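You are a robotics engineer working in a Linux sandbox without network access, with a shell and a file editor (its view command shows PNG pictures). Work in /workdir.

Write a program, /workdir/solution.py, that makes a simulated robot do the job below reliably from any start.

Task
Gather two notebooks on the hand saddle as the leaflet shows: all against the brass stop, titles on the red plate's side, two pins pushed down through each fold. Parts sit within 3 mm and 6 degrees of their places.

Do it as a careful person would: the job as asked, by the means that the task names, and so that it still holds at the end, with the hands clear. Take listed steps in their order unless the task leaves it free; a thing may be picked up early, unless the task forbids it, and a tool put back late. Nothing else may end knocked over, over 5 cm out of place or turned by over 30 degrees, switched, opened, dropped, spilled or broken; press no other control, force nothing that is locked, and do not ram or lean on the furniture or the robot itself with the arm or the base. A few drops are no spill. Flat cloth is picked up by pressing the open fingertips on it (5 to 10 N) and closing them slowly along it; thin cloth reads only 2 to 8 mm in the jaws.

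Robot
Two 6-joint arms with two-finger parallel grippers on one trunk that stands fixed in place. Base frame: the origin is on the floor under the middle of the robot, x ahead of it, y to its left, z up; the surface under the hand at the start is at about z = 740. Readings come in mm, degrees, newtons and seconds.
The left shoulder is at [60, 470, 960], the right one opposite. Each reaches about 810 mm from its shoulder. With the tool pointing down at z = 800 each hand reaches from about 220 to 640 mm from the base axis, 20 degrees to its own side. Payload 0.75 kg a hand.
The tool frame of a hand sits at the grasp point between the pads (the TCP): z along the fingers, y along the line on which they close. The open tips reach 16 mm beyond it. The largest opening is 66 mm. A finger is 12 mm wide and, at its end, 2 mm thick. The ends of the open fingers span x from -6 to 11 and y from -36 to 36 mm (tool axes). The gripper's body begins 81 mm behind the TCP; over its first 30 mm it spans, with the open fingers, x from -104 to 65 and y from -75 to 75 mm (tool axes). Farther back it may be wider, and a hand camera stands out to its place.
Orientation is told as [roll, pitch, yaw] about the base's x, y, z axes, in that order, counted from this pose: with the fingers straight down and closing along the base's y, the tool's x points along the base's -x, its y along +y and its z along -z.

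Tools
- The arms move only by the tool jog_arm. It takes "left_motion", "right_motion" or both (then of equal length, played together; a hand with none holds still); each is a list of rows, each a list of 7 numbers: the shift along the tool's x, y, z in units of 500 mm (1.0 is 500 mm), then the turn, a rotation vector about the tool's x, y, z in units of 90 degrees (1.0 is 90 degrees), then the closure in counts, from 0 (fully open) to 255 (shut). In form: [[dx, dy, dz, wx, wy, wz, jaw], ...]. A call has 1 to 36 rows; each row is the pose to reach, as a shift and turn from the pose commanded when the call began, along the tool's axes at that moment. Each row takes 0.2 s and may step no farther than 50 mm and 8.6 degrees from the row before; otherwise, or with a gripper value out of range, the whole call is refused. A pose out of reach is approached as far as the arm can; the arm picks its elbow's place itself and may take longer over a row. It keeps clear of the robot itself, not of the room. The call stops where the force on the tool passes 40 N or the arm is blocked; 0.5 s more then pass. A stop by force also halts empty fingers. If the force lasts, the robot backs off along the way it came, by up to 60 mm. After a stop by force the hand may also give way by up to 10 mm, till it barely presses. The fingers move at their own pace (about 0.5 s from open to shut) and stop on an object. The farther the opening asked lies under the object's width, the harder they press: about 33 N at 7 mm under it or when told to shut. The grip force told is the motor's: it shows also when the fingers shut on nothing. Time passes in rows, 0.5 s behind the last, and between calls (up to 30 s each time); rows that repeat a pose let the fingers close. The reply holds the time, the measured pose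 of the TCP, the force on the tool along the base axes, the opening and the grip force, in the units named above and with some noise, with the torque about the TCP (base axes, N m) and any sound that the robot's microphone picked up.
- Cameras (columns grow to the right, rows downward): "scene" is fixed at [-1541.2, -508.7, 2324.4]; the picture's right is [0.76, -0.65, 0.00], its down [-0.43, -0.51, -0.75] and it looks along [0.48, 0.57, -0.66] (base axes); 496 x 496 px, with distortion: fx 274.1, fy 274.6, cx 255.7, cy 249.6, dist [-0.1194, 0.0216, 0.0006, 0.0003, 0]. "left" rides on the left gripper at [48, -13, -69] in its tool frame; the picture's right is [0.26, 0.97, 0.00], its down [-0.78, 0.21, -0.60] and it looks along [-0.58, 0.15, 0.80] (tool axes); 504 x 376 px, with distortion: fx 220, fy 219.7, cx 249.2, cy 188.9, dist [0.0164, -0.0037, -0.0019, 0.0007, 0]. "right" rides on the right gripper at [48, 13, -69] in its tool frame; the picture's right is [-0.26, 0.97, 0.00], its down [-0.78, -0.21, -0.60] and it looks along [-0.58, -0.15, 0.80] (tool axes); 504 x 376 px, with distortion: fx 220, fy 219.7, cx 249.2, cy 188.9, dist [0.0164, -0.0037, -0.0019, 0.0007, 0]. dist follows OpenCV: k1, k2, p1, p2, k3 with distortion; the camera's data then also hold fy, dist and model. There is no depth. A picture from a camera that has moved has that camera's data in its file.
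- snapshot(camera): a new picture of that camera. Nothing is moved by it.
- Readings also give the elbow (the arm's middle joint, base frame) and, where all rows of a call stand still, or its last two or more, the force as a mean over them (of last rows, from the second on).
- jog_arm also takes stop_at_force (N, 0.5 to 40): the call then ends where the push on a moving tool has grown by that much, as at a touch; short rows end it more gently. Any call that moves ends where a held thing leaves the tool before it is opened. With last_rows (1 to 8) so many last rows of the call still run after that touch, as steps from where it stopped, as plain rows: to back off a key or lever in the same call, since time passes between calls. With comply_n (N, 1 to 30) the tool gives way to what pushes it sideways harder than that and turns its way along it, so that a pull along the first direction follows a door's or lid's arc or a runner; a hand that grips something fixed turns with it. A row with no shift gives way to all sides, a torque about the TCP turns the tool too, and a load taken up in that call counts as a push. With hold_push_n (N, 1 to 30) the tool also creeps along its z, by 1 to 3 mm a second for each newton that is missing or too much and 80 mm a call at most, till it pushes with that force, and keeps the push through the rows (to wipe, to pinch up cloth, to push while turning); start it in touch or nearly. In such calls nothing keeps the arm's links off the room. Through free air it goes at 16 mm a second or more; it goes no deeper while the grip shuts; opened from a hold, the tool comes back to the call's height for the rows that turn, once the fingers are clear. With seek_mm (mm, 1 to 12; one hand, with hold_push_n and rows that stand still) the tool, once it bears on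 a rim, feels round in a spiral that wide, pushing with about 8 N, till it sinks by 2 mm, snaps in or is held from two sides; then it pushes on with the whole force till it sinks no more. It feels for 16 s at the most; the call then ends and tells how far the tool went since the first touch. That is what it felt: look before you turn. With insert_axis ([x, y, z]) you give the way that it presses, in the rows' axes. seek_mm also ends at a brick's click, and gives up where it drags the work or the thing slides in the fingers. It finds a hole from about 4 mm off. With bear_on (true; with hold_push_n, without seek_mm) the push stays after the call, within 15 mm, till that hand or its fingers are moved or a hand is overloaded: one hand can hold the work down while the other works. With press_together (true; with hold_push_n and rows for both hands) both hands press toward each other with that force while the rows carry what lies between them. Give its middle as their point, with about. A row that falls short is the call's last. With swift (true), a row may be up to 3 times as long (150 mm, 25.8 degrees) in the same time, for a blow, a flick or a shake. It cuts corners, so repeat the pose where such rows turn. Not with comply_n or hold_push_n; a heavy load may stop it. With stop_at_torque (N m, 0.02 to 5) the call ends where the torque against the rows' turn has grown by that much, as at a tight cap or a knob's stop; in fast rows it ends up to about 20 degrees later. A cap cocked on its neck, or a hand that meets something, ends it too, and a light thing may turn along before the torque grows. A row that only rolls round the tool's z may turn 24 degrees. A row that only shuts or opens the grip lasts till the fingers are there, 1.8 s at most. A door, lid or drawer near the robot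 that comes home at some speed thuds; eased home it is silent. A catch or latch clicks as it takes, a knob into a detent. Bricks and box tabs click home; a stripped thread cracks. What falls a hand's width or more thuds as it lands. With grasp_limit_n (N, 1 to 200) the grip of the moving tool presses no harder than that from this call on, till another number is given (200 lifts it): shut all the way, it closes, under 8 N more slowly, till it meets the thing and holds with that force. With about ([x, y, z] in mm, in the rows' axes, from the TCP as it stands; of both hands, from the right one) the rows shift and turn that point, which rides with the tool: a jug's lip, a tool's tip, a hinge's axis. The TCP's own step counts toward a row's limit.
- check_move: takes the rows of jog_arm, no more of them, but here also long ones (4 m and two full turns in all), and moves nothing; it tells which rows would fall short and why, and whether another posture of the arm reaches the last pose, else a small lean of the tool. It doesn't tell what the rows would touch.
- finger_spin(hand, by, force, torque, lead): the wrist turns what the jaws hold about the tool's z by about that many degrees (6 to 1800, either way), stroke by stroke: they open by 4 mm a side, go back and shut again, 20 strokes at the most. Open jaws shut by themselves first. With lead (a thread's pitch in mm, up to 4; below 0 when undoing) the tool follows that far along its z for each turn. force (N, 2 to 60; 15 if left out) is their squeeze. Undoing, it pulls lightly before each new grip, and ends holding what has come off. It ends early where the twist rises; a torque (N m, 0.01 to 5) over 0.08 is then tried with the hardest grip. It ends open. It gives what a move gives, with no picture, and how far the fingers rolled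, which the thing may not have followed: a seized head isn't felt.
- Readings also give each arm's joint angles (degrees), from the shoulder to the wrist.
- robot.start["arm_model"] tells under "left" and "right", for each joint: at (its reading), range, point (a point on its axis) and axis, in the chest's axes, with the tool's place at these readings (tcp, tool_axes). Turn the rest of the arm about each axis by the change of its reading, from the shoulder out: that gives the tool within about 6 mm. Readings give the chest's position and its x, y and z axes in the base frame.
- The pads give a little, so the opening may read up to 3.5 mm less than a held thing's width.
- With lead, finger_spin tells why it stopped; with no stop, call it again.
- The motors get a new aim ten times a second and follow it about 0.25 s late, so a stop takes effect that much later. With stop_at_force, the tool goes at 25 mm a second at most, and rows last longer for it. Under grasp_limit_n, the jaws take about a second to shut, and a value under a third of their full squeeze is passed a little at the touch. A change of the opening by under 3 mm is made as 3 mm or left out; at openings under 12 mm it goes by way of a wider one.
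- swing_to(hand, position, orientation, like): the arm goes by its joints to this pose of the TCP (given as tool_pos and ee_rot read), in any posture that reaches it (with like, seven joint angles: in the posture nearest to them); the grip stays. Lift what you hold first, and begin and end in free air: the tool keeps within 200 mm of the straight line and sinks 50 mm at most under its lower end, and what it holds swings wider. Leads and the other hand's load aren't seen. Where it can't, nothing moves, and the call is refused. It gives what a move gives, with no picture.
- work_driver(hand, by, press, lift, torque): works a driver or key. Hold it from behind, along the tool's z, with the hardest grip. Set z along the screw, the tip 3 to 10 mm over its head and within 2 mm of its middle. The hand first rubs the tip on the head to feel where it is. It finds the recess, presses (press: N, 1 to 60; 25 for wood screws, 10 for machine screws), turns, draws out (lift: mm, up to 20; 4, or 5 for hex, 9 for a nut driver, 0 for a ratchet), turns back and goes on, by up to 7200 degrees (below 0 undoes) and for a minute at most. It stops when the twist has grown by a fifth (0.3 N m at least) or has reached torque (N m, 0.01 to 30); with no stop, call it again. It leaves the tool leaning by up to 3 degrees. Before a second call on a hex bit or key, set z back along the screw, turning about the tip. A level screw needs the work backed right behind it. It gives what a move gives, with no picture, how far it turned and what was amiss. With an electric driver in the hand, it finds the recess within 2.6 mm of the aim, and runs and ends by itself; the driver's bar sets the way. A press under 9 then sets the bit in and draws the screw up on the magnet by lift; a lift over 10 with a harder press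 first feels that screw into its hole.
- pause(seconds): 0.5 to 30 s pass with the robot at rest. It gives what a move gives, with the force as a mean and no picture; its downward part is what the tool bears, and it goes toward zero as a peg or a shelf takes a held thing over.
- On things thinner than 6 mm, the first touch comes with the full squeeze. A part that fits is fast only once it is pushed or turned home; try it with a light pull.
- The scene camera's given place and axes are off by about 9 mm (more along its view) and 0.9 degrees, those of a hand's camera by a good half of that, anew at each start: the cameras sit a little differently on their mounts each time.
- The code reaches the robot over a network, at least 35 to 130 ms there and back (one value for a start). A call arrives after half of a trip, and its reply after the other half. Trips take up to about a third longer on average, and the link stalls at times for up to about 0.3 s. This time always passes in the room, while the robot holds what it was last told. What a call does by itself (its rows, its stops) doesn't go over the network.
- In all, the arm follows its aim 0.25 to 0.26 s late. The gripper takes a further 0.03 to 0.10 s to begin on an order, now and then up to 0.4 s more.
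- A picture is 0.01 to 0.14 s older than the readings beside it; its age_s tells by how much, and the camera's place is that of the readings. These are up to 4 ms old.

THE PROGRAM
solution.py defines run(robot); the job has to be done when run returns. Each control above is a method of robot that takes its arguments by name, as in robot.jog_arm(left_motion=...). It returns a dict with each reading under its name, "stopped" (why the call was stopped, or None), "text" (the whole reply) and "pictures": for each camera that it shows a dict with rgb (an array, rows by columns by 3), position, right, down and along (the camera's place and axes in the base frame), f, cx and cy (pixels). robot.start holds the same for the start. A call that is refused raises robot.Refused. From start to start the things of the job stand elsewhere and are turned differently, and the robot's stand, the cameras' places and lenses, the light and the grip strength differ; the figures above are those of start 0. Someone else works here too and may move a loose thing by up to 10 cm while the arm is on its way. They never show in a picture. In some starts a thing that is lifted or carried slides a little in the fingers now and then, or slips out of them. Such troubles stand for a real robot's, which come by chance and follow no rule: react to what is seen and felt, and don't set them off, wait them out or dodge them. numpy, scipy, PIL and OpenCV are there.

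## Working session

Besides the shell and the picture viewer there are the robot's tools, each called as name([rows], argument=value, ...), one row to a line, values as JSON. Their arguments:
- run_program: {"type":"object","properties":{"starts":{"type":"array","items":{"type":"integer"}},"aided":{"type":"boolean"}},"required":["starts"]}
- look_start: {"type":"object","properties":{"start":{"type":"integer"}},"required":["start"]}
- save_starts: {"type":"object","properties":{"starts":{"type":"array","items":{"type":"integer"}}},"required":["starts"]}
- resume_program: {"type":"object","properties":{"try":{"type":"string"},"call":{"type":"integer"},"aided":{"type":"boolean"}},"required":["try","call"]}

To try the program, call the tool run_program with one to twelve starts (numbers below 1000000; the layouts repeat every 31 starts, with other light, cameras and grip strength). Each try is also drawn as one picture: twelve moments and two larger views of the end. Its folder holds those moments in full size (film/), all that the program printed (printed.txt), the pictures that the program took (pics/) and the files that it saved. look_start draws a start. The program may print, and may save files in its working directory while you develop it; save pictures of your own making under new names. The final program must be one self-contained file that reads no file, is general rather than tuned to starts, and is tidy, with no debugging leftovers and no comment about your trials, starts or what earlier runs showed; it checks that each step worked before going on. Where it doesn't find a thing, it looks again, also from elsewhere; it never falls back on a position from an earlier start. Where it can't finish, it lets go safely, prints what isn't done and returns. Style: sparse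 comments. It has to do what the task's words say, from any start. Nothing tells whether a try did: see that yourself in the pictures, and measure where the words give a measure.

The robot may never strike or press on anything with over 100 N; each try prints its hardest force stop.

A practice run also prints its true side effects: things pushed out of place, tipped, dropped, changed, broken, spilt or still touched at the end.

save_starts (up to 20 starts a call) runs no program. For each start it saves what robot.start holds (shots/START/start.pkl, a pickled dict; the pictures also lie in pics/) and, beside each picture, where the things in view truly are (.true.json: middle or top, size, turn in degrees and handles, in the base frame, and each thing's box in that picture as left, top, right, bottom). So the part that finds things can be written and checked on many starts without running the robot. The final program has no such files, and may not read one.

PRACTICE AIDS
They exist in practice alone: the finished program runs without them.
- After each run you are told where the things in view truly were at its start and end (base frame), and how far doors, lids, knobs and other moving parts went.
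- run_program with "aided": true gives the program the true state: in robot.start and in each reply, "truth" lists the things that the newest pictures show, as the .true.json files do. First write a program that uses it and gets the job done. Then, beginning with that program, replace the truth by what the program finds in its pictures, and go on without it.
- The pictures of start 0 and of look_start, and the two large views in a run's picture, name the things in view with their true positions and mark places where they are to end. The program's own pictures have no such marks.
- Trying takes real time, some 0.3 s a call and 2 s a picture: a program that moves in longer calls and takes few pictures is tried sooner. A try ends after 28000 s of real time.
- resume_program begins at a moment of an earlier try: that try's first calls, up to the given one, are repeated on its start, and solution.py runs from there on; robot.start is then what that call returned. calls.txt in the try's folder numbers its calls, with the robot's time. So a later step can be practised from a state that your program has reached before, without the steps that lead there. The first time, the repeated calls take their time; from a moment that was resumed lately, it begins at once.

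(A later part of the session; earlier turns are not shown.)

```bash
cd /workdir; cat src/c_motion.py src/d_plan.py
```

```text
# ---------------------------------------------------------------- moving

class Trouble(Exception):
    """A step did not work."""


def box_points(corners):
    low, high = corners.min(0), corners.max(0)
    points = grid(*[np.linspace(a, b, int(np.ceil((b - a) / 24)) + 1) for a, b in zip(low, high)])
    return points[((points == low) | (points == high)).any(1)]


BODY = np.concatenate([box_points(box) for box in BODY_BOXES])
HAND_HULLS = [hull(box) for box in BODY_BOXES] + [hull(np.concatenate(finger_hulls(36)))]
FOREARM_HULL = hull(grid((-45, 45), (-45, 45), (-40, FOREARM)))
PIN_AXIS = grid([0], [0], np.linspace(-PIN_LENGTH, 0, 5))
FOLD_RIM = np.concatenate([leaf_points(np.linspace(-70, 70, 8), (0, 43, 86)), leaf_points((-70, 70), (21, 65))])


def finger_points(opening):
    pieces = finger_hulls(opening)
    blades = [piece[:4] + t * (piece[4:] - piece[:4]) for piece in pieces[::2] for t in np.linspace(0, 1, 9)]
    return np.concatenate(blades + pieces[1::2])


def arm_points(hand, tool):
    """Points along the forearm's underside."""
    _, elbow, wrist, _ = links(hand, joints(hand, tool))
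    return np.linspace(elbow[:3, 3], wrist[:3, 3], 8) - (0, 0, 40)


def arm_solids(hand, tool):
    return [(tool, h) for h in HAND_HULLS] + [(links(hand, joints(hand, tool))[1], FOREARM_HULL)]


class Obstacles:
    def __init__(self, solids):
        planes = [np.c_[h[:, :3] @ m[:3, :3].T, h[:, 3] - h[:, :3] @ m[:3, :3].T @ m[:3, 3]] for m, h in solids]
        self.starts = np.cumsum([0] + [len(p) for p in planes[:-1]])
        self.planes = np.concatenate(planes)

    def distance(self, points):
        return np.maximum.reduceat(points @ self.planes[:, :3].T + self.planes[:, 3], self.starts, 1).min()


def sweep(hand, start, goal):
    """Poses on an arc about the shoulder, with the tool turning about the vertical the way that its wrist allows."""
    centre = shoulder(hand) * (1, 1, 0)
    a, b = (np.array([np.hypot(*p[:2]), np.arctan2(p[1], p[0]), p[2]]) for p in (start[:3, 3] - centre, goal[:3, 3] - centre))
    change = goal[:3, :3] @ start[:3, :3].T
    yaw = np.degrees(np.arctan2(change[1, 0] - change[0, 1], change[0, 0] + change[1, 1]))
    options = []
    for whole in (yaw, yaw - np.copysign(360, yaw)):
        rest = Rotation.from_matrix(turn(2, -whole)[:3, :3] @ change).as_rotvec()
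        count = int(max(np.linalg.norm(goal[:3, 3] - start[:3, 3]) / 15, abs(whole) / 4, np.linalg.norm(rest) * 20)) + 2
        path = []
        for t in np.linspace(0, 1, count):
            radius, angle, z = a + t * (b - a)
            rot = turn(2, t * whole)[:3, :3] @ Rotation.from_rotvec(t * rest).as_matrix() @ start[:3, :3]
            path.append(within_reach(hand, pose(rot, centre + (radius * np.cos(angle), radius * np.sin(angle), z))))
        q = joints(hand, np.array(path))
        options.append((max(np.abs(np.diff(q, axis=0)).max(), 12) + 100 * (q > JOINT_HIGH).any(), abs(whole), path))
    if min(option[0] for option in options) < 20:
        return min(options, key=lambda option: option[:2])[2]
    ends = joints(hand, np.array([within_reach(hand, start), within_reach(hand, goal)]))
    return [forward(hand, q) for q in np.linspace(*ends, int(np.abs(ends[1] - ends[0]).max() / 3) + 2)]


def line(start, goal):
    step = untwist(inv(start) @ goal)
    count = int(max(np.linalg.norm(step[3:]) / 8, np.linalg.norm(step[:3]) / 3)) + 2
    return [blend(start, goal, t) for t in np.linspace(0, 1, count)]


def raised(m, height):
    return shift(z=height) @ m


class Arm:
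    """One arm. Its joints rest within a band of friction round their command, so commands lead by that much."""

    SAG = np.array([0, 0.16, 0.14, 0, 0.3, 0])
    BAND, BAND_LOAD = np.array([0.19, 0.1, 0.18, 0.18, 0.3, 0.18]), np.array([0, 0.11, 0.035, 0, 0, 0])

    def __init__(self, robot, scene, hand):
        self.robot, self.scene, self.hand = robot, scene, hand
        self.nominal_mount = inv(read_pose(robot.start, hand)) @ camera_pose(robot.start["pictures"][hand])
        self.command, self.bias, self.jaw, self.held = None, np.zeros(6), 0, None
        self.read(robot.start)

    def read(self, reply):
        self.reply = reply
        for hand in HANDS:
            self.scene.readings[hand] = joints(hand, read_pose(reply, hand))
            self.scene.openings[hand] = reply[hand + "_opening"]
        return reply

    @property
    def q(self):
        return self.scene.readings[self.hand]

    @property
    def tool(self):
        return self.scene.tool(self.hand)

    @property
    def opening(self):
        return self.scene.openings[self.hand]

    @property
    def force(self):
        return np.array(self.reply[self.hand + "_wrist_force"])

    def friction(self, q):
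        """Middle and half width of the band in which reading minus command lies."""
        load = gravity_load(self.hand, q)
        return self.SAG * load + self.bias, self.BAND + self.BAND_LOAD * np.abs(load)

    def snap(self):
        picture = self.robot.snapshot(camera=self.hand)["pictures"][self.hand]
        self.scene.readings[self.hand] = joints(self.hand, camera_pose(picture) @ inv(self.nominal_mount))
        view = View(self.hand, picture, dict(self.scene.readings), dict(self.scene.openings))
        if self.hand in self.scene.mounts:
            view.mask_fingers(self.scene.mounts[self.hand])
        return view

    def swing(self, m):
        angles = Rotation.from_matrix((m @ inv(DOWN))[:3, :3]).as_euler("xyz", degrees=True)
        q = joints(self.hand, m)
        self.read(self.robot.swing_to(hand=self.hand, position=m[:3, 3].tolist(), orientation=angles.tolist(),
                                      like=np.insert(q, 2, 0).tolist()))
        self.command = q

    def play(self, commands, **options):
        """Sends joint commands as rows; tells whether they all ran."""
        poses, last = [], self.command
        for q in commands:
            step = untwist(inv(forward(self.hand, last)) @ forward(self.hand, q))
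            count = int(max(np.linalg.norm(step[:3]) / 8, np.linalg.norm(step[3:]) / 46)) + 1
            poses += list(np.linspace(last, q, count + 1)[1:])
            last = q
        for first in range(0, len(poses), 36):
            back, part = inv(forward(self.hand, self.command)), poses[first:first + 36]
            steps = [untwist(back @ forward(self.hand, q)) for q in part]
            rows = [(s[3:] / 500).tolist() + (s[:3] / 90).tolist() + [self.jaw] for s in steps]
            self.read(self.robot.jog_arm(**{self.hand + "_motion": rows}, **options))
            self.command = part[-1]
            if self.reply["stopped"]:
                self.command = self.q - self.friction(self.q)[0]
                return False
        return True

    def follow(self, path, speed=1.0, free=True, **options):
        """Moves through true tool poses; speed 1 is about 130 mm or 33 degrees a second."""
        track = np.array([self.q] + [self.scene.joints_for(self.hand, within_reach(self.hand, m)) for m in path[1:]])
        steps = [untwist(inv(a) @ b) for a, b in zip(path, path[1:])]
        run = np.r_[0, np.cumsum([max(np.linalg.norm(s[3:]) / 26, np.linalg.norm(s[:3]) / 6.5) + 1e-6 for s in steps])]
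        count = int(run[-1] / speed) + 2
        ease = np.linspace(0, 1, count + 1)
        ease -= np.sin(2 * np.pi * ease) / (2 * np.pi) * min(0.6, 3 / count)
        track = np.array([np.interp(ease * run[-1], run, column) for column in track.T]).T
        way, mark, commands = np.zeros(6), self.q.copy(), []
        middle, band = self.friction(self.q)
        lead = np.clip((self.command - self.q + middle) / band, -1, 1)
        for q in track[1:]:
            moved = np.abs(q - mark) > 0.06
            way[moved] = lead[moved] = np.sign(q - mark)[moved]
            mark[moved] = q[moved]
            middle, band = self.friction(q)
            commands.append(q - middle + band * lead)
        before = self.q
        if not self.play(commands + commands[-1:], **options):
            return False
        if free and stretch(self.hand, path[-1]) < 590:
            self.bias += np.where((np.abs(self.q - before) > 1) & (way != 0), 0.25 * (self.q - track[-1]), 0)
        return True

    def go(self, goal, speed=1.0, **options):
        return self.follow(line(self.tool, goal), speed, **options)

    def trim(self, goal, point=TIP, tolerance=(1.0, 1.0, 2.5), tries=4, weights=(1, 0, 1, 1, 1, 1)):
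        """Small joint steps that bring a point of the tool to its goal; returns what is left."""
        for attempt in range(tries + 1):
            tool = self.tool
            miss = apply(goal, point) - apply(tool, point)
            if attempt == tries or np.linalg.norm(miss / tolerance) < 1:
                return miss
            scale = np.r_[1 / np.array(tolerance), np.full(3, 0.6)]

            def error(m):
                return scale * np.r_[apply(m, point), Rotation.from_matrix(m[:3, :3] @ goal[:3, :3].T).as_rotvec(degrees=True)]

            jac = np.array([error(self.scene.tool(self.hand, self.q + d * 0.01)) - error(tool) for d in np.eye(6)]).T * 100
            wanted, used = error(goal) - error(tool), np.array(weights, float)
            used[1] = max(used[1], abs(miss[2]) > 2 * tolerance[2])
            for _ in range(2):
                step = used * np.linalg.solve((jac * used).T @ (jac * used) + np.eye(6), (jac * used).T @ wanted)
                used *= np.abs(step) > 0.05
            middle, band = self.friction(self.q)
            command = self.q + step - middle + band * np.sign(step)
            command = np.where(np.sign(step) * (command - self.command) < np.abs(step), self.command + step, command)
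            if not self.play([np.where(used > 0, command, self.command)] * 2):
                return miss

    def grip(self, opening, force=None):
        self.jaw = int(round(255 * (1 - opening / OPEN)))
        self.play([self.command] * (7 if force else 3), **({"grasp_limit_n": force} if force else {}))

    def points(self):
        """The hand and what it holds, in the tool's frame."""
        parts = [BODY, finger_points(self.opening)]
        if self.held:
            parts.append(apply(self.held.local, PIN_AXIS if self.held.kind == "pin" else FOLD_RIM))
        return np.concatenate(parts)

    def travel(self, goal, speed=1.0):
        """Up, over and down to the goal, as low as is safe."""
        start, points = self.tool, self.points()
        other = HANDS[self.hand == "left"]
        obstacles = Obstacles(self.scene.solids([self.held]) + arm_solids(other, self.scene.tool(other)))
        for height in range(860, 1101, 20):
            ends = [raised(m, max(height - m[2, 3], 0)) for m in (start, goal)]
            over = sweep(self.hand, *ends)
            if all(obstacles.distance(np.r_[apply(m, points), arm_points(self.hand, m)]) > 28 for m in over):
                break
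        if not self.follow(line(start, ends[0])[:-1] + over + line(ends[1], goal)[1:], speed):
            raise Trouble(f"the {self.hand} arm was stopped on its way")

# ---------------------------------------------------------------- choosing grasps

PINCH_DEPTH = 18.0
FOLD_OPENING = 56.0


def strain(hand, tools):
    """How awkward each tool pose is; infinite where the arm cannot take it."""
    q, reach = joints(hand, tools), stretch(hand, tools)
    room = np.minimum(q - JOINT_LOW, JOINT_HIGH - q).min(-1)
    cost = (np.maximum(reach - 575, 0) / 16) ** 2 + (np.maximum(20 - room, 0) / 10) ** 2
    return np.where((reach < REACH) & (room > 6), cost, np.inf)


def fold_grasps():
    """Tool poses in a fold's frame, and what speaks against each."""
    rows = grid(np.arange(-60, 61, 5), np.arange(-20, 21, 4), np.arange(-45, 46, 15), (0, 180))
    poses = np.array([shift(offset, 0, FOLD_HEIGHT - PINCH_DEPTH) @ turn(0, across) @ turn(1, along) @ turn(2, side)
                      @ DOWN @ shift(*-TIP) for along, across, offset, side in rows])
    return poses, (rows[:, 0] / 28) ** 2 + (rows[:, 1] / 7) ** 2 + (rows[:, 2] / 28) ** 2


GRASPS, GRASP_COSTS = fold_grasps()


def clearance(hand, tool, opening, obstacles, others):
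    """Least room round the hand: the body to everything, the fingers to all but what they work on."""
    body = np.r_[apply(tool, BODY), arm_points(hand, tool)]
    return min(obstacles.distance(body) - 4, others.distance(apply(tool, finger_points(opening))))


def crowding(room):
    return np.inf if room < 5 else (max(18 - room, 0) / 7) ** 2


def plan_carry(scene, fold, start, goals, hands=HANDS, bound=14.0):
    """The cheapest cost, hand, grasp and goal that take a fold from start to one of the goals."""
    saddle, on_saddle = scene.things[1], goals[0][2, 3] > BOARD_Z + 20
    rest = Obstacles(scene.solids([fold]))
    beside = Obstacles([solid for solid in scene.solids([fold] + [t for t in scene.things if t.parent is saddle])
                        if solid[1] is not saddle.shape.hulls[1]])
    own = Obstacles([(np.eye(4), fold.shape.hulls[0])])
    options = []
    for hand in hands:
        pick = GRASP_COSTS + strain(hand, start @ GRASPS)
        for goal in goals:
            cost = pick + strain(hand, goal @ GRASPS)
            if on_saddle:
                stop = apply(inv(goal), scene.frame(saddle)[:3, 3])
                cost = cost + 1.2 * (GRASPS[:, 0, 0] * stop[0] < 0)
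            options += [(cost[k], hand, k, goal) for k in np.argsort(cost)[:400] if cost[k] < bound]
    best = (bound, None, None, None)
    for cost, hand, k, goal in sorted(options, key=lambda option: option[0]):
        if cost >= best[0]:
            break
        cost += crowding(own.distance(apply(GRASPS[k], BODY)) + 2)
        for place in (start, goal):
            if cost < best[0]:
                cost += crowding(clearance(hand, place @ GRASPS[k], FOLD_OPENING, rest, beside))
        if cost < best[0]:
            best = (cost, hand, GRASPS[k], goal)
    return best


def plan_relay(scene, fold, goals):
    """As plan_carry, but to a free place on the board from which the fold can reach a goal."""
    start, board = scene.frame(fold), scene.frame(scene.things[0])
    rest = Obstacles([solid for solid in scene.solids([fold, scene.things[0]]) if solid[1] is not TABLE])
    few, few_costs = GRASPS[GRASP_COSTS < 4], GRASP_COSTS[GRASP_COSTS < 4]
    picks = {hand: few_costs + strain(hand, start @ few) for hand in HANDS}
    ends = {hand: np.min([GRASP_COSTS + strain(hand, goal @ GRASPS) for goal in goals], 0) for hand in HANDS}
    likely = {hand: np.argsort(ends[hand])[:150] for hand in HANDS}
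    places = []
    for x, y, yaw in grid(np.arange(-340, 341, 40), np.arange(-115, 116, 38), np.arange(0, 180, 30)):
        place = board @ standing(x, y, yaw, 0)
        rim = apply(place, FOLD_RIM)
        if (np.abs(apply(inv(board), rim)[:, :2]) > (412, 152)).any():
            continue
        room = rest.distance(rim)
        for place in (place, place @ turn(2, 180)) if room > 20 else ():
            first = min((picks[hand] + strain(hand, place @ few)).min() for hand in HANDS)
            second = min((ends[hand][k] + strain(hand, place @ GRASPS[k])).min() for hand, k in likely.items())
            places.append((first + second + max(50 - room, 0) / 20, place))
    best = (np.inf, None, None, None)
    for guess, place in sorted(places, key=lambda item: item[0])[:10]:
        if guess < best[0]:
            first, second = plan_carry(scene, fold, start, [place]), plan_carry(scene, fold, place, goals, bound=30)
            if first[1] and second[1] and first[0] + second[0] < best[0]:
                best = (first[0] + second[0],) + first[1:]
    return best


PIN_OPENING = 34.0
PIN_GRIP_DEPTH = 12.0


def pin_grasp(azimuth, lean):
    """Tool pose in a pin's frame; the wrist leans toward the azimuth, the camera below it."""
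    return shift(z=-PIN_GRIP_DEPTH) @ turn(2, azimuth + 180) @ DOWN @ turn(1, -lean) @ shift(*-TIP)


PIN_LEANS, AZIMUTHS = np.arange(10, 66, 5), np.arange(0, 360, 10)
PIN_GRASPS = np.array([[pin_grasp(azimuth, lean) for azimuth in AZIMUTHS] for lean in PIN_LEANS])


def best_pin_grasp(scene, hand, pin, place, row):
    """Cost and tool pose for holding a pin at this place with one of the leans."""
    tools, rest = place @ PIN_GRASPS[row], Obstacles(scene.solids([pin]))
    beside = Obstacles(scene.solids([pin] + [t for t in scene.things if t.kind in ("section", "cover") and t.parent]))
    costs = np.maximum(strain(hand, tools), strain(hand, raised(tools, 25)) - 1)
    costs = costs + stretch(hand, tools) / 60 - min(stretch(hand, tools)) / 60
    best = (np.inf, None)
    for k in np.argsort(costs):
        if costs[k] >= best[0]:
            break
        best = min(best, (costs[k] + crowding(clearance(hand, tools[k], PIN_OPENING, rest, beside) + 3), tools[k]),
                   key=lambda option: option[0])
    return best


def plan_pin(scene, pins, seat, hands=HANDS):
    """The cheapest cost, hand, pin and tool poses for taking it and for pushing it into the seat."""
    best = (np.inf, None, None, None, None)
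    for hand in hands:
        for row, lean in enumerate(PIN_LEANS):
            cost, push = best_pin_grasp(scene, hand, None, raised(seat, 10), row)
            cost += ((lean - 20) / 20) ** 2
            for pin in pins if cost < best[0] else ():
                more, take = best_pin_grasp(scene, hand, pin, shift(*scene.frame(pin)[:3, 3]), row)
                if cost + more < best[0]:
                    best = (cost + more, hand, pin, take, raised(push, -10))
    return best


def viewpoint(scene, hand, target, wish, distance, solids=()):
    """A free tool pose whose camera sees the target, from about the direction that wish rates lowest."""
    rows = grid(np.arange(0, 360, 15), (12, 24, 38, 52, 66, 80, 89), (0.85, 1, 1.25, 1.6, 2), np.arange(0, 360, 30))
    aim = Rotation.from_euler("ZYZ", np.c_[rows[:, 0], 270 - rows[:, 1], rows[:, 3]], degrees=True).as_matrix()
    toward = -aim[:, :, 2]
    cameras = np.tile(np.eye(4), (len(rows), 1, 1))
    cameras[:, :3, :3], cameras[:, :3, 3] = aim @ turn(0, -10)[:3, :3], target + toward * rows[:, 2:3] * distance
    tools = cameras @ inv(scene.mounts[hand])
    costs = wish(toward) + strain(hand, tools) + (np.log(rows[:, 2]) / 0.3) ** 2
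    costs += np.linalg.norm(joints(hand, tools) - scene.readings[hand], axis=1) / 120 + 1.5 * (tools[:, 2, 2] > -0.35)
    obstacles = Obstacles(scene.solids() + list(solids))
    screens, points = Obstacles(list(solids)) if solids else None, np.r_[BODY, finger_points(OPEN)]
    for k in np.argsort(costs)[:min(np.isfinite(costs).sum(), 1500)]:
        if obstacles.distance(np.r_[apply(tools[k], points), arm_points(hand, tools[k])]) < 32:
            continue
        if screens and screens.distance(np.linspace(cameras[k, :3, 3], target, 15)[:-2]) < 6:
            continue
        return tools[k]
    return None
```

```bash
cd /workdir; cat src/e_job.py; cat dev/p1.py dev/tail.py dev/build.py dev/rp.py
```

```text
# ---------------------------------------------------------------- the job

LAYERS = (("section", "white", "white"), ("section", "yellow", "yellow"), ("section", "blue", "blue"),
          ("cover", "teal", "purple"))
SEAT_HEIGHTS = (41.0, 45.0, 49.0, 53.0)
FOLD_CENTRE = STOP_HALF + FOLD_LENGTH / 2
FOLD_GRIP = 10
LOOSE = {"saddle": (0.05, 0.05, 2, 4, 4, 0.1), "pin": (2, 2, 0, 3, 3, 1), "section": (3, 2, 2, 3, 3, 2),
         "cover": (3, 2, 2, 3, 3, 2)}


def outlooks(hand):
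    g = SIDE[hand]
    return [pointing((330, 300 * g, 1090), 5 * g, -10), pointing((480, 330 * g, 1080), 5 * g, -15),
            pointing((400, 330 * g, 1080), -70 * g, -10), pointing((370, 90 * g, 1050), -10 * g)]


def parking(hand):
    return pointing((300, 430 * SIDE[hand], 1080), 0)


class Job:
    def __init__(self, robot):
        self.robot, self.scene = robot, Scene()
        self.arms = {hand: Arm(robot, self.scene, hand) for hand in HANDS}
        self.board = self.saddle = None
        self.stacks = {-1: [], 1: []}

    def look(self, arm, focus=None):
        view = arm.snap()
        self.scene.observe(view, focus or arm.held)
        return view

    def park(self, arm):
        if np.linalg.norm(arm.tool[:3, 3] - parking(arm.hand)[:3, 3]) > 60:
            arm.travel(parking(arm.hand), 1.2)

    def take_over(self, hand):
        for other in self.arms.values():
            if other.hand != hand:
                self.park(other)
        return self.arms[hand]

    def survey(self):
        scene, views = self.scene, []
        self.arms["right"].swing(parking("right"))
        for arm in self.arms.values():
            own = []
            for m in outlooks(arm.hand):
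                arm.swing(m)
                own.append(arm.snap())
            arm.swing(parking(arm.hand))
            scene.mounts[arm.hand], _ = fit_mount(own, arm.nominal_mount)
            for view in own:
                view.mask_fingers(scene.mounts[arm.hand])
            views += own
        now = dict(scene.readings)
        self.board = scene.add("board", "wood", find_board(scene, views)[0], (0.03, 0.03, 3, 10, 10, 0.1))
        doubt = scene.cov.copy()
        for view in views:
            scene.observe(view)
        for view in views:
            scene.aim(view)
        wanted = [("saddle", "steel", 1), ("section", "white", 2), ("section", "yellow", 2), ("section", "blue", 2),
                  ("cover", "teal", 1), ("cover", "purple", 1), ("pin", "red", 4)]
        for kind, colour, count in wanted:
            z = BOARD_Z + PIN_LENGTH * (kind == "pin")
            for score, m in search(views, kind, colour, self.board.local[:2, 3], (260, 520), count, z):
                scene.add(kind, colour, m, LOOSE[kind])
        self.saddle = scene.things[1]
        scene.cov[:len(doubt), :len(doubt)] = doubt
        for view in views:
            scene.observe(view)
        for view in views:
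            scene.aim(view)
            for thing in scene.things:
                if thing.kind in ("saddle", "cover"):
                    scene.judge_facing(view, thing)
        scene.readings.update(now)
        note("facing", [round(t.facing, 1) for t in scene.things if t.kind in ("saddle", "cover")])
        for thing in scene.things:
            if thing.facing < 0:
                scene.turn_round(thing)

    def seat(self, half, layer):
        return shift(half * FOLD_CENTRE, 0, SEAT_HEIGHTS[layer])

    def goals(self, fold, half, layer):
        place = self.scene.frame(self.saddle) @ self.seat(half, layer)
        return [place] if fold.kind == "cover" else [place, place @ turn(2, 180)]

    def pick_fold(self, arm, fold, grasp):
        scene = self.scene
        arm.jaw = int(255 * (1 - FOLD_OPENING / OPEN))
        arm.travel(raised(scene.frame(fold) @ grasp, 70))
        for height in (32, 0):
            scene.loosen(fold, (1, 1, 1, 2, 2, 1))
            self.look(arm, fold)
            check("pick", self, fold)
            arm.go(raised(scene.frame(fold) @ grasp, height), 0.5)
        miss = arm.trim(scene.frame(fold) @ grasp, tolerance=(1.5, 1.5, 2.5), tries=2)
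        arm.grip(0, FOLD_GRIP)
        note("grip", arm.opening, miss)
        local = inv(arm.tool) @ scene.frame(fold)
        local[1, 3] -= apply(local, (apply(grasp, TIP)[0], 0, FOLD_HEIGHT - PINCH_DEPTH))[1]
        scene.put(fold, local, (3, 2, 2, 1.5, 1.5, 1.5), arm.hand)
        arm.held = fold
        arm.go(raised(arm.tool, 45), 0.5)
        self.look(arm)
        check("held", self, fold)

    def hang(self, arm, fold, half, layer, goal):
        scene = self.scene
        seat = self.seat(half, layer)
        if (inv(scene.frame(self.saddle)) @ goal)[0, 0] < 0:
            seat = seat @ turn(2, 180)

        def tool(gap, height):
            return scene.frame(self.saddle) @ shift(half * gap, 0, height) @ seat @ inv(fold.local)

        arm.travel(tool(22, 105))
        self.look(arm)
        check("over", self, fold)
        arm.follow(line(arm.tool, tool(18, 70)) + line(tool(18, 70), tool(12, 30))[1:], 0.5)
        self.look(arm)
        check("near", self, fold)
        arm.go(tool(7, 7), 0.3)
        arm.trim(tool(7, 7), tolerance=(1.5, 1.5, 3), tries=1)
        self.look(arm)
        check("low", self, fold)
        arm.go(tool(-3, 5), 0.15, free=False)
        self.look(arm)
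        check("slid", self, fold)
        arm.go(tool(-2, -1), 0.15, free=False)
        self.look(arm)
        check("pushed", self, fold)
        arm.grip(FOLD_OPENING)
        arm.held = None
        scene.put(fold, shift(half * 0.5) @ seat, (0.5, 0.5, 0.3, 1.5, 0.3, 1.5), self.saddle)
        for lower in self.stacks[half]:
            lower.tracked = False
        self.stacks[half].append(fold)
        above = raised(arm.tool, 55)
        arm.follow(line(arm.tool, above) + line(above, pose(pos=-half * 40 * scene.frame(self.saddle)[:3, 0]) @ above)[1:], 0.6)
        self.look(arm, fold)
        check("left", self, fold)

    def set_down(self, arm, fold, place):
        arm.travel(raised(place @ inv(fold.local), 40))
        self.look(arm)
        arm.go(raised(place @ inv(fold.local), -2), 0.3, free=False)
        arm.grip(FOLD_OPENING)
        arm.held = None
        self.scene.put(fold, place, (1, 1, 3, 4, 4, 1))
        arm.go(raised(arm.tool, 60), 0.6)
        self.look(arm, fold)
        check("set", self, fold)

    def gather(self, fold, half, layer):
        scene = self.scene
        for _ in range(4):
            goals = self.goals(fold, half, layer)
            plan = plan_carry(scene, fold, scene.frame(fold), goals, bound=30)
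            relay = plan_relay(scene, fold, goals) if plan[0] > 4 else plan
            direct = plan[1] and plan[0] <= relay[0] + 2
            cost, hand, grasp, goal = plan if direct else relay
            note("plan", fold, half, hand, round(plan[0], 1), round(relay[0], 1), describe(grasp))
            if not hand:
                raise Trouble(f"the {fold} cannot be reached")
            arm = self.take_over(hand)
            self.pick_fold(arm, fold, grasp)
            if direct:
                return self.hang(arm, fold, half, layer, goal)
            self.set_down(arm, fold, goal)

    def work(self):
        self.survey()
        scene = self.scene
        for layer, (kind, *colours) in enumerate(LAYERS):
            left_half = 1 if scene.frame(self.saddle)[1, 0] > 0 else -1
            for half in (left_half, -left_half)[::1 if layer % 2 else -1]:
                loose = [t for t in scene.things if t.colour == colours[half > 0] and t.parent is None]
                fold = max(loose, key=lambda t: scene.frame(t)[1, 3] * half * left_half)
                self.gather(fold, half, layer)
        for arm in self.arms.values():
            self.park(arm)


def run(robot):
    Job(robot).work()

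def pin_test(self,half,k,offset=(0,0),hands=HANDS):
    scene=self.scene; cover=self.stacks[half][-1]
    def seat(): return scene.frame(self.saddle)@shift(half*FOLD_CENTRE+half*k*FOLD_HOLE+offset[0],offset[1],SEAT_HEIGHTS[3]+FOLD_HEIGHT+PIN_HEAD)
    pins=[t for t in scene.things if t.kind=='pin' and t.parent is None]
    cost,hand,pin,take,push=plan_pin(scene,pins,seat(),hands)
    note('pin plan',hand,round(cost,1),pin.local[:3,3],describe(take),describe(inv(seat())@push))
    arm=self.take_over(hand); other=self.arms[HANDS[hand=='left']]
    rel=inv(shift(*pin.local[:3,3]))@take
    def at(h): return raised(shift(*scene.frame(pin)[:3,3])@rel,h)
    scene.put(pin,shift(*pin.local[:2,3],812),(3,3,0,3,3,.7))
    arm.jaw=int(255*(1-PIN_OPENING/OPEN)); arm.travel(at(60))
    for h in (28,0):
        scene.loosen(pin,(1,1,0,1,1,.1)); self.look(arm,pin); check('pick',self,pin); arm.go(at(h),.4)
    self.look(arm,pin); check('pick',self,pin)
    miss=arm.trim(at(0),tolerance=(.7,.7,2))
    arm.grip(0,200); note('grip',arm.opening,miss,arm.reply[hand+'_finger_force'])
    local=inv(arm.tool)@scene.frame(pin); local[1,3]-=apply(local,(0,0,-PIN_GRIP_DEPTH))[1]
    scene.put(pin,local,(3,3,0,1,1,1),hand); arm.held=pin
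    arm.go(raised(arm.tool,40),.2)
    self.look(arm); check('held',self,pin)
    def tool(h):
        m=push@pin.local; z=m[:3,2]; ax=np.cross(z,(0,0,1)); R=Rotation.from_rotvec(ax).as_matrix()@m[:3,:3]
        return pose(R,seat()[:3,3]+(0,0,44+h))@inv(pin.local)
    tip=lambda: apply(pin.local,(0,0,-60))
    def rep(tag):
        check(tag,self,pin); scene.loosen(pin,(1,1,0,.2,.2,.2)); note(pin.shaft_seen,'   tip',apply(inv(seat())@scene.frame(pin),(0,0,-60))+(0,0,16),'inhand',tip(),pin.local[:3,2]*57)
    arm.travel(tool(30)); self.look(arm); rep('over')
    hole=seat()[:3,3]-(0,0,10); own=unit(((push@scene.mounts[hand])[:3,3]-hole)*(1,1,0))
    m=viewpoint(scene,other.hand,hole+(0,0,8),lambda d:(d@own/.35)**2+((d[:,2]-.35)/.25)**2,170,arm_solids(hand,tool(0))+arm_solids(hand,tool(-42)))
    other.jaw=0; other.travel(m); self.look(other,pin); rep('spect')
    arm.go(tool(6),.2)
    for _ in range(4):
        self.look(arm); self.look(other,pin); rep('near')
        miss=apply(tool(3),tip())-apply(arm.tool,tip())
        if np.linalg.norm(miss/(.4,.4,4))<1: break
        note('trim',arm.trim(tool(3),tip(),(.3,.3,3)))
    for h in (-6,-14,-24,-34,-42,-52):
        arm.go(tool(h),.1,free=False); self.look(other,pin); rep(f'in{h}')
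    arm.grip(PIN_OPENING); arm.held=None; scene.put(pin,inv(scene.frame(self.saddle))@scene.frame(pin),(2,2,0,1,1,3),self.saddle)
    arm.go(raised(arm.tool,50),.4); self.look(other,pin); check('done',self,pin)
_work=Job.work
def work(self):
    _work(self); self.look(self.arms['left'])
    pin_test(self,-1,-1)
Job.work=work

# ---- dev harness
import pickle, os, sys, traceback, time
np.set_printoptions(suppress=True,precision=1,linewidth=200,floatmode='fixed')
REC=None
np.set_printoptions(legacy='1.25')
def note(*a):
    if REC.r is None or len(REC.log)>=len(REC.old): print(f"[{len(REC.log)}]",*a)
def describe(g):
    if g is None: return ''
    z=-g[:3,2]; return f"along{np.degrees(np.arcsin(z[0])):.0f} across{np.degrees(np.arctan2(z[1],z[2])):.0f} off{apply(g,TIP)[0]:.0f} cam{np.sign(g[0,0]):+.0f}"
def true_thing(thing,sc):
    c=apply(sc.frame(thing),(0,0,{'saddle':72,'pin':-30,'board':5}.get(thing.kind,43)))
    L=[x for x in REC.truth if x['name'].endswith(thing.kind) and (thing.kind in('saddle','board') or thing.colour in x['name'])]
    return min(L,key=lambda x:np.linalg.norm(x['centre']-c)) if L else None
def check(tag,job,thing):
    sc=job.scene; S=sc.frame(job.saddle); m=inv(S)@sc.frame(thing); k={'pin':-30}.get(thing.kind,43)
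    o=f"{tag} {thing.colour} sup{thing.support:.2f}/{thing.samples} S{job.saddle.support:.2f}/{job.saddle.samples} est{apply(m,(0,0,k))} rpy{(Rotation.from_matrix(m[:3,:3]).as_euler('xyz',degrees=True)+90)%180-90}"
    t,s=true_thing(thing,sc),true_thing(job.saddle,sc)
    if t and s:
        yaw=s['yaw']+180*(np.cos(np.radians(s['yaw']-heading(S)))<0)
        o+=f" true{apply(inv(standing(*s['centre'][:2],yaw)),t['centre'])} y{(t['yaw']-yaw+90)%180-90:.0f} t{t['tilt']}"
    for h in HANDS:
        if job.arms[h].held: o+=f" F{job.arms[h].force} o{job.arms[h].opening}"
    note(o)
    if HOOK: HOOK(tag,job,thing)
HOOK=None
def _pack(r):
    r=dict(r)
    if r.get('pictures'): r['pictures']={k:dict(v,rgb=cv2.imencode('.png',np.asarray(v['rgb']))[1]) for k,v in r['pictures'].items()}
    return r
def _unpack(r):
    r=dict(r)
    if r.get('pictures'): r['pictures']={k:dict(v,rgb=cv2.imdecode(v['rgb'],1)) for k,v in r['pictures'].items()}
    return r
class EndOfLog(BaseException): pass
class Recorder:
    def __init__(s,robot,old=None,n=None):
        s.r=robot; s.log=[]; s.old=old['log'][:n] if old else []; s.truth=[]
        s.start=_unpack(old['start']) if old else robot.start
        s.Refused=robot.Refused if robot else type('Refused',(Exception,),{})
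    def __getattr__(s,name):
        def call(**kw):
            def is_trim(n,kw):
                r=kw.get('left_motion') or kw.get('right_motion'); return n=='jog_arm' and len(r)==2 and r[0]==r[1]
            def key(n,kw):
                r=kw.get('left_motion') or kw.get('right_motion')
                return (n,kw.get('camera')) if not r else ('left_motion' in kw,is_trim(n,kw),r[0][6],'grasp_limit_n' in kw)
            k=len(s.log); j=k
            while j<len(s.old) and key(*s.old[j][:2])!=key(name,kw) and s.old[j][0]!='snapshot' and not(is_trim(name,kw)): j+=1
            if j<len(s.old) and key(*s.old[j][:2])==key(name,kw) or j==len(s.old): s.log+=s.old[k:j]; k=j
            if k<len(s.old) and name=='jog_arm' and key(*s.old[k][:2])!=key(name,kw):
                return [e[2] for e in s.log if e[0]!='snapshot' and not isinstance(e[2],str)][-1]
            if k<len(s.old):
                if s.old[k][0]!=name: print('DIVERGED at',k,s.old[k][0],name); raise EndOfLog
                s.log.append(s.old[k]); r=s.old[k][2]
                if isinstance(r,str): raise s.Refused(r)
                r=_unpack(r)
            else:
                if s.r is None: raise EndOfLog
                try: r=getattr(s.r,name)(**kw)
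                except s.Refused as e: s.log.append((name,kw,str(e))); note('REFUSED',name,e); raise
                s.log.append((name,kw,_pack(r)))
            if r.get('stopped'): note('STOPPED',r['stopped'])
            if r.get('truth') and name=='snapshot':
                t=r['truth']; s.truth=t['things'] if isinstance(t,dict) else t
            return r
        return call
_follow=Arm.follow
def _fo(self,*a,**k):
    if REC.old and len(REC.log)>=len(REC.old) and not getattr(self,'live',0):
        self.live=1; self.bias=np.zeros(6); self.command=self.q-self.friction(self.q)[0]
    return _follow(self,*a,**k)
Arm.follow=_fo
_run=run
def run(robot):
    global REC
    REC=Recorder(robot,*((pickle.load(open(REPLAY[0],'rb')),REPLAY[1]) if REPLAY else ()))
    t0=time.process_time()
    try: _run(REC)
    except EndOfLog: pass
    except Exception: traceback.print_exc(file=sys.stdout)
    finally:
        note('cpu',round(time.process_time()-t0))
        if robot: pickle.dump(dict(start=_pack(REC.start),log=REC.log),open('log.pkl','wb'))
# python3 dev/build.py [log.pkl N] [extra.py]: dev build; python3 dev/build.py final: clean build
import sys,glob,re,os
def source(): return ''.join(open(f).read() for f in sorted(glob.glob('/workdir/src/*.py')))
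def dev(replay=None,extra=''): return source()+extra+open('/workdir/dev/tail.py').read()+f"REPLAY={replay!r}\n"
if __name__=='__main__':
    a=sys.argv[1:]
    if a==['final']: s=re.sub(r'(?m)^ *(note|check)\(.*\n','',source())
    else:
        extra=open(a.pop()).read() if a and a[-1].endswith('.py') else ''
        s=dev((os.path.abspath(a[0]),int(a[1])) if a else None,extra)
    open('/workdir/solution.py','w').write(s); compile(s,'s','exec')
# offline replay: python3 dev/rp.py log.pkl [scale cols call...] -> overlays of the looks that ended at these calls
import sys; sys.path[:0]=['/workdir','/workdir/dev']
import build; from ov0 import tile
def replay(log,n=10**6,want=(),scale=1,crop=None,quiet=False,extra='',dots=True):
    G={}; exec(build.dev((log,n),extra),G); ims={}; np=G['np']; cv2=G['cv2']
    if quiet: G['note']=lambda *a:None
    ob=G['Scene'].observe
    def observe(sc,v,focus=None):
        r=ob(sc,v,focus); c=len(G['REC'].log); G['SC']=sc; G['VIEW']=v
        if c in want:
            P=sc.outline(v,[t for t in sc.things if t.tracked or t is focus]).points; px=v.project(P); im=(v.image+(1-v.clear[...,None])*(0,0,40)).clip(0,255).astype(np.uint8)
            if crop:
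                a=np.clip(v.project(crop[0](G,sc)).astype(int)-crop[1]//2,0,v.size-crop[1]); im=im[a[1]:a[1]+crop[1],a[0]:a[0]+crop[1]]; px=px-a
            im=cv2.resize(im,None,fx=scale,fy=scale,interpolation=cv2.INTER_CUBIC)
            for a in px if dots else (): cv2.circle(im,tuple(((a+.5)*scale*16-8).astype(int)),10,(255,0,255),-1,cv2.LINE_AA,4)
            im=np.ascontiguousarray(im[::-1,::-1]); cv2.putText(im,str(c),(5,20),0,.6,(255,255,0),2); ims[c]=im
        return r
    G['Scene'].observe=observe; G['run'](None)
    return G,[ims[c] for c in want if c in ims]
if __name__=='__main__':
    a=sys.argv; want=[int(x) for x in a[4:]]
    G,ims=replay(a[1],max(want) if want else 10**6,want,float(a[2]) if want else 1,quiet=bool(want))
    if ims: tile(ims,int(a[3]))
```

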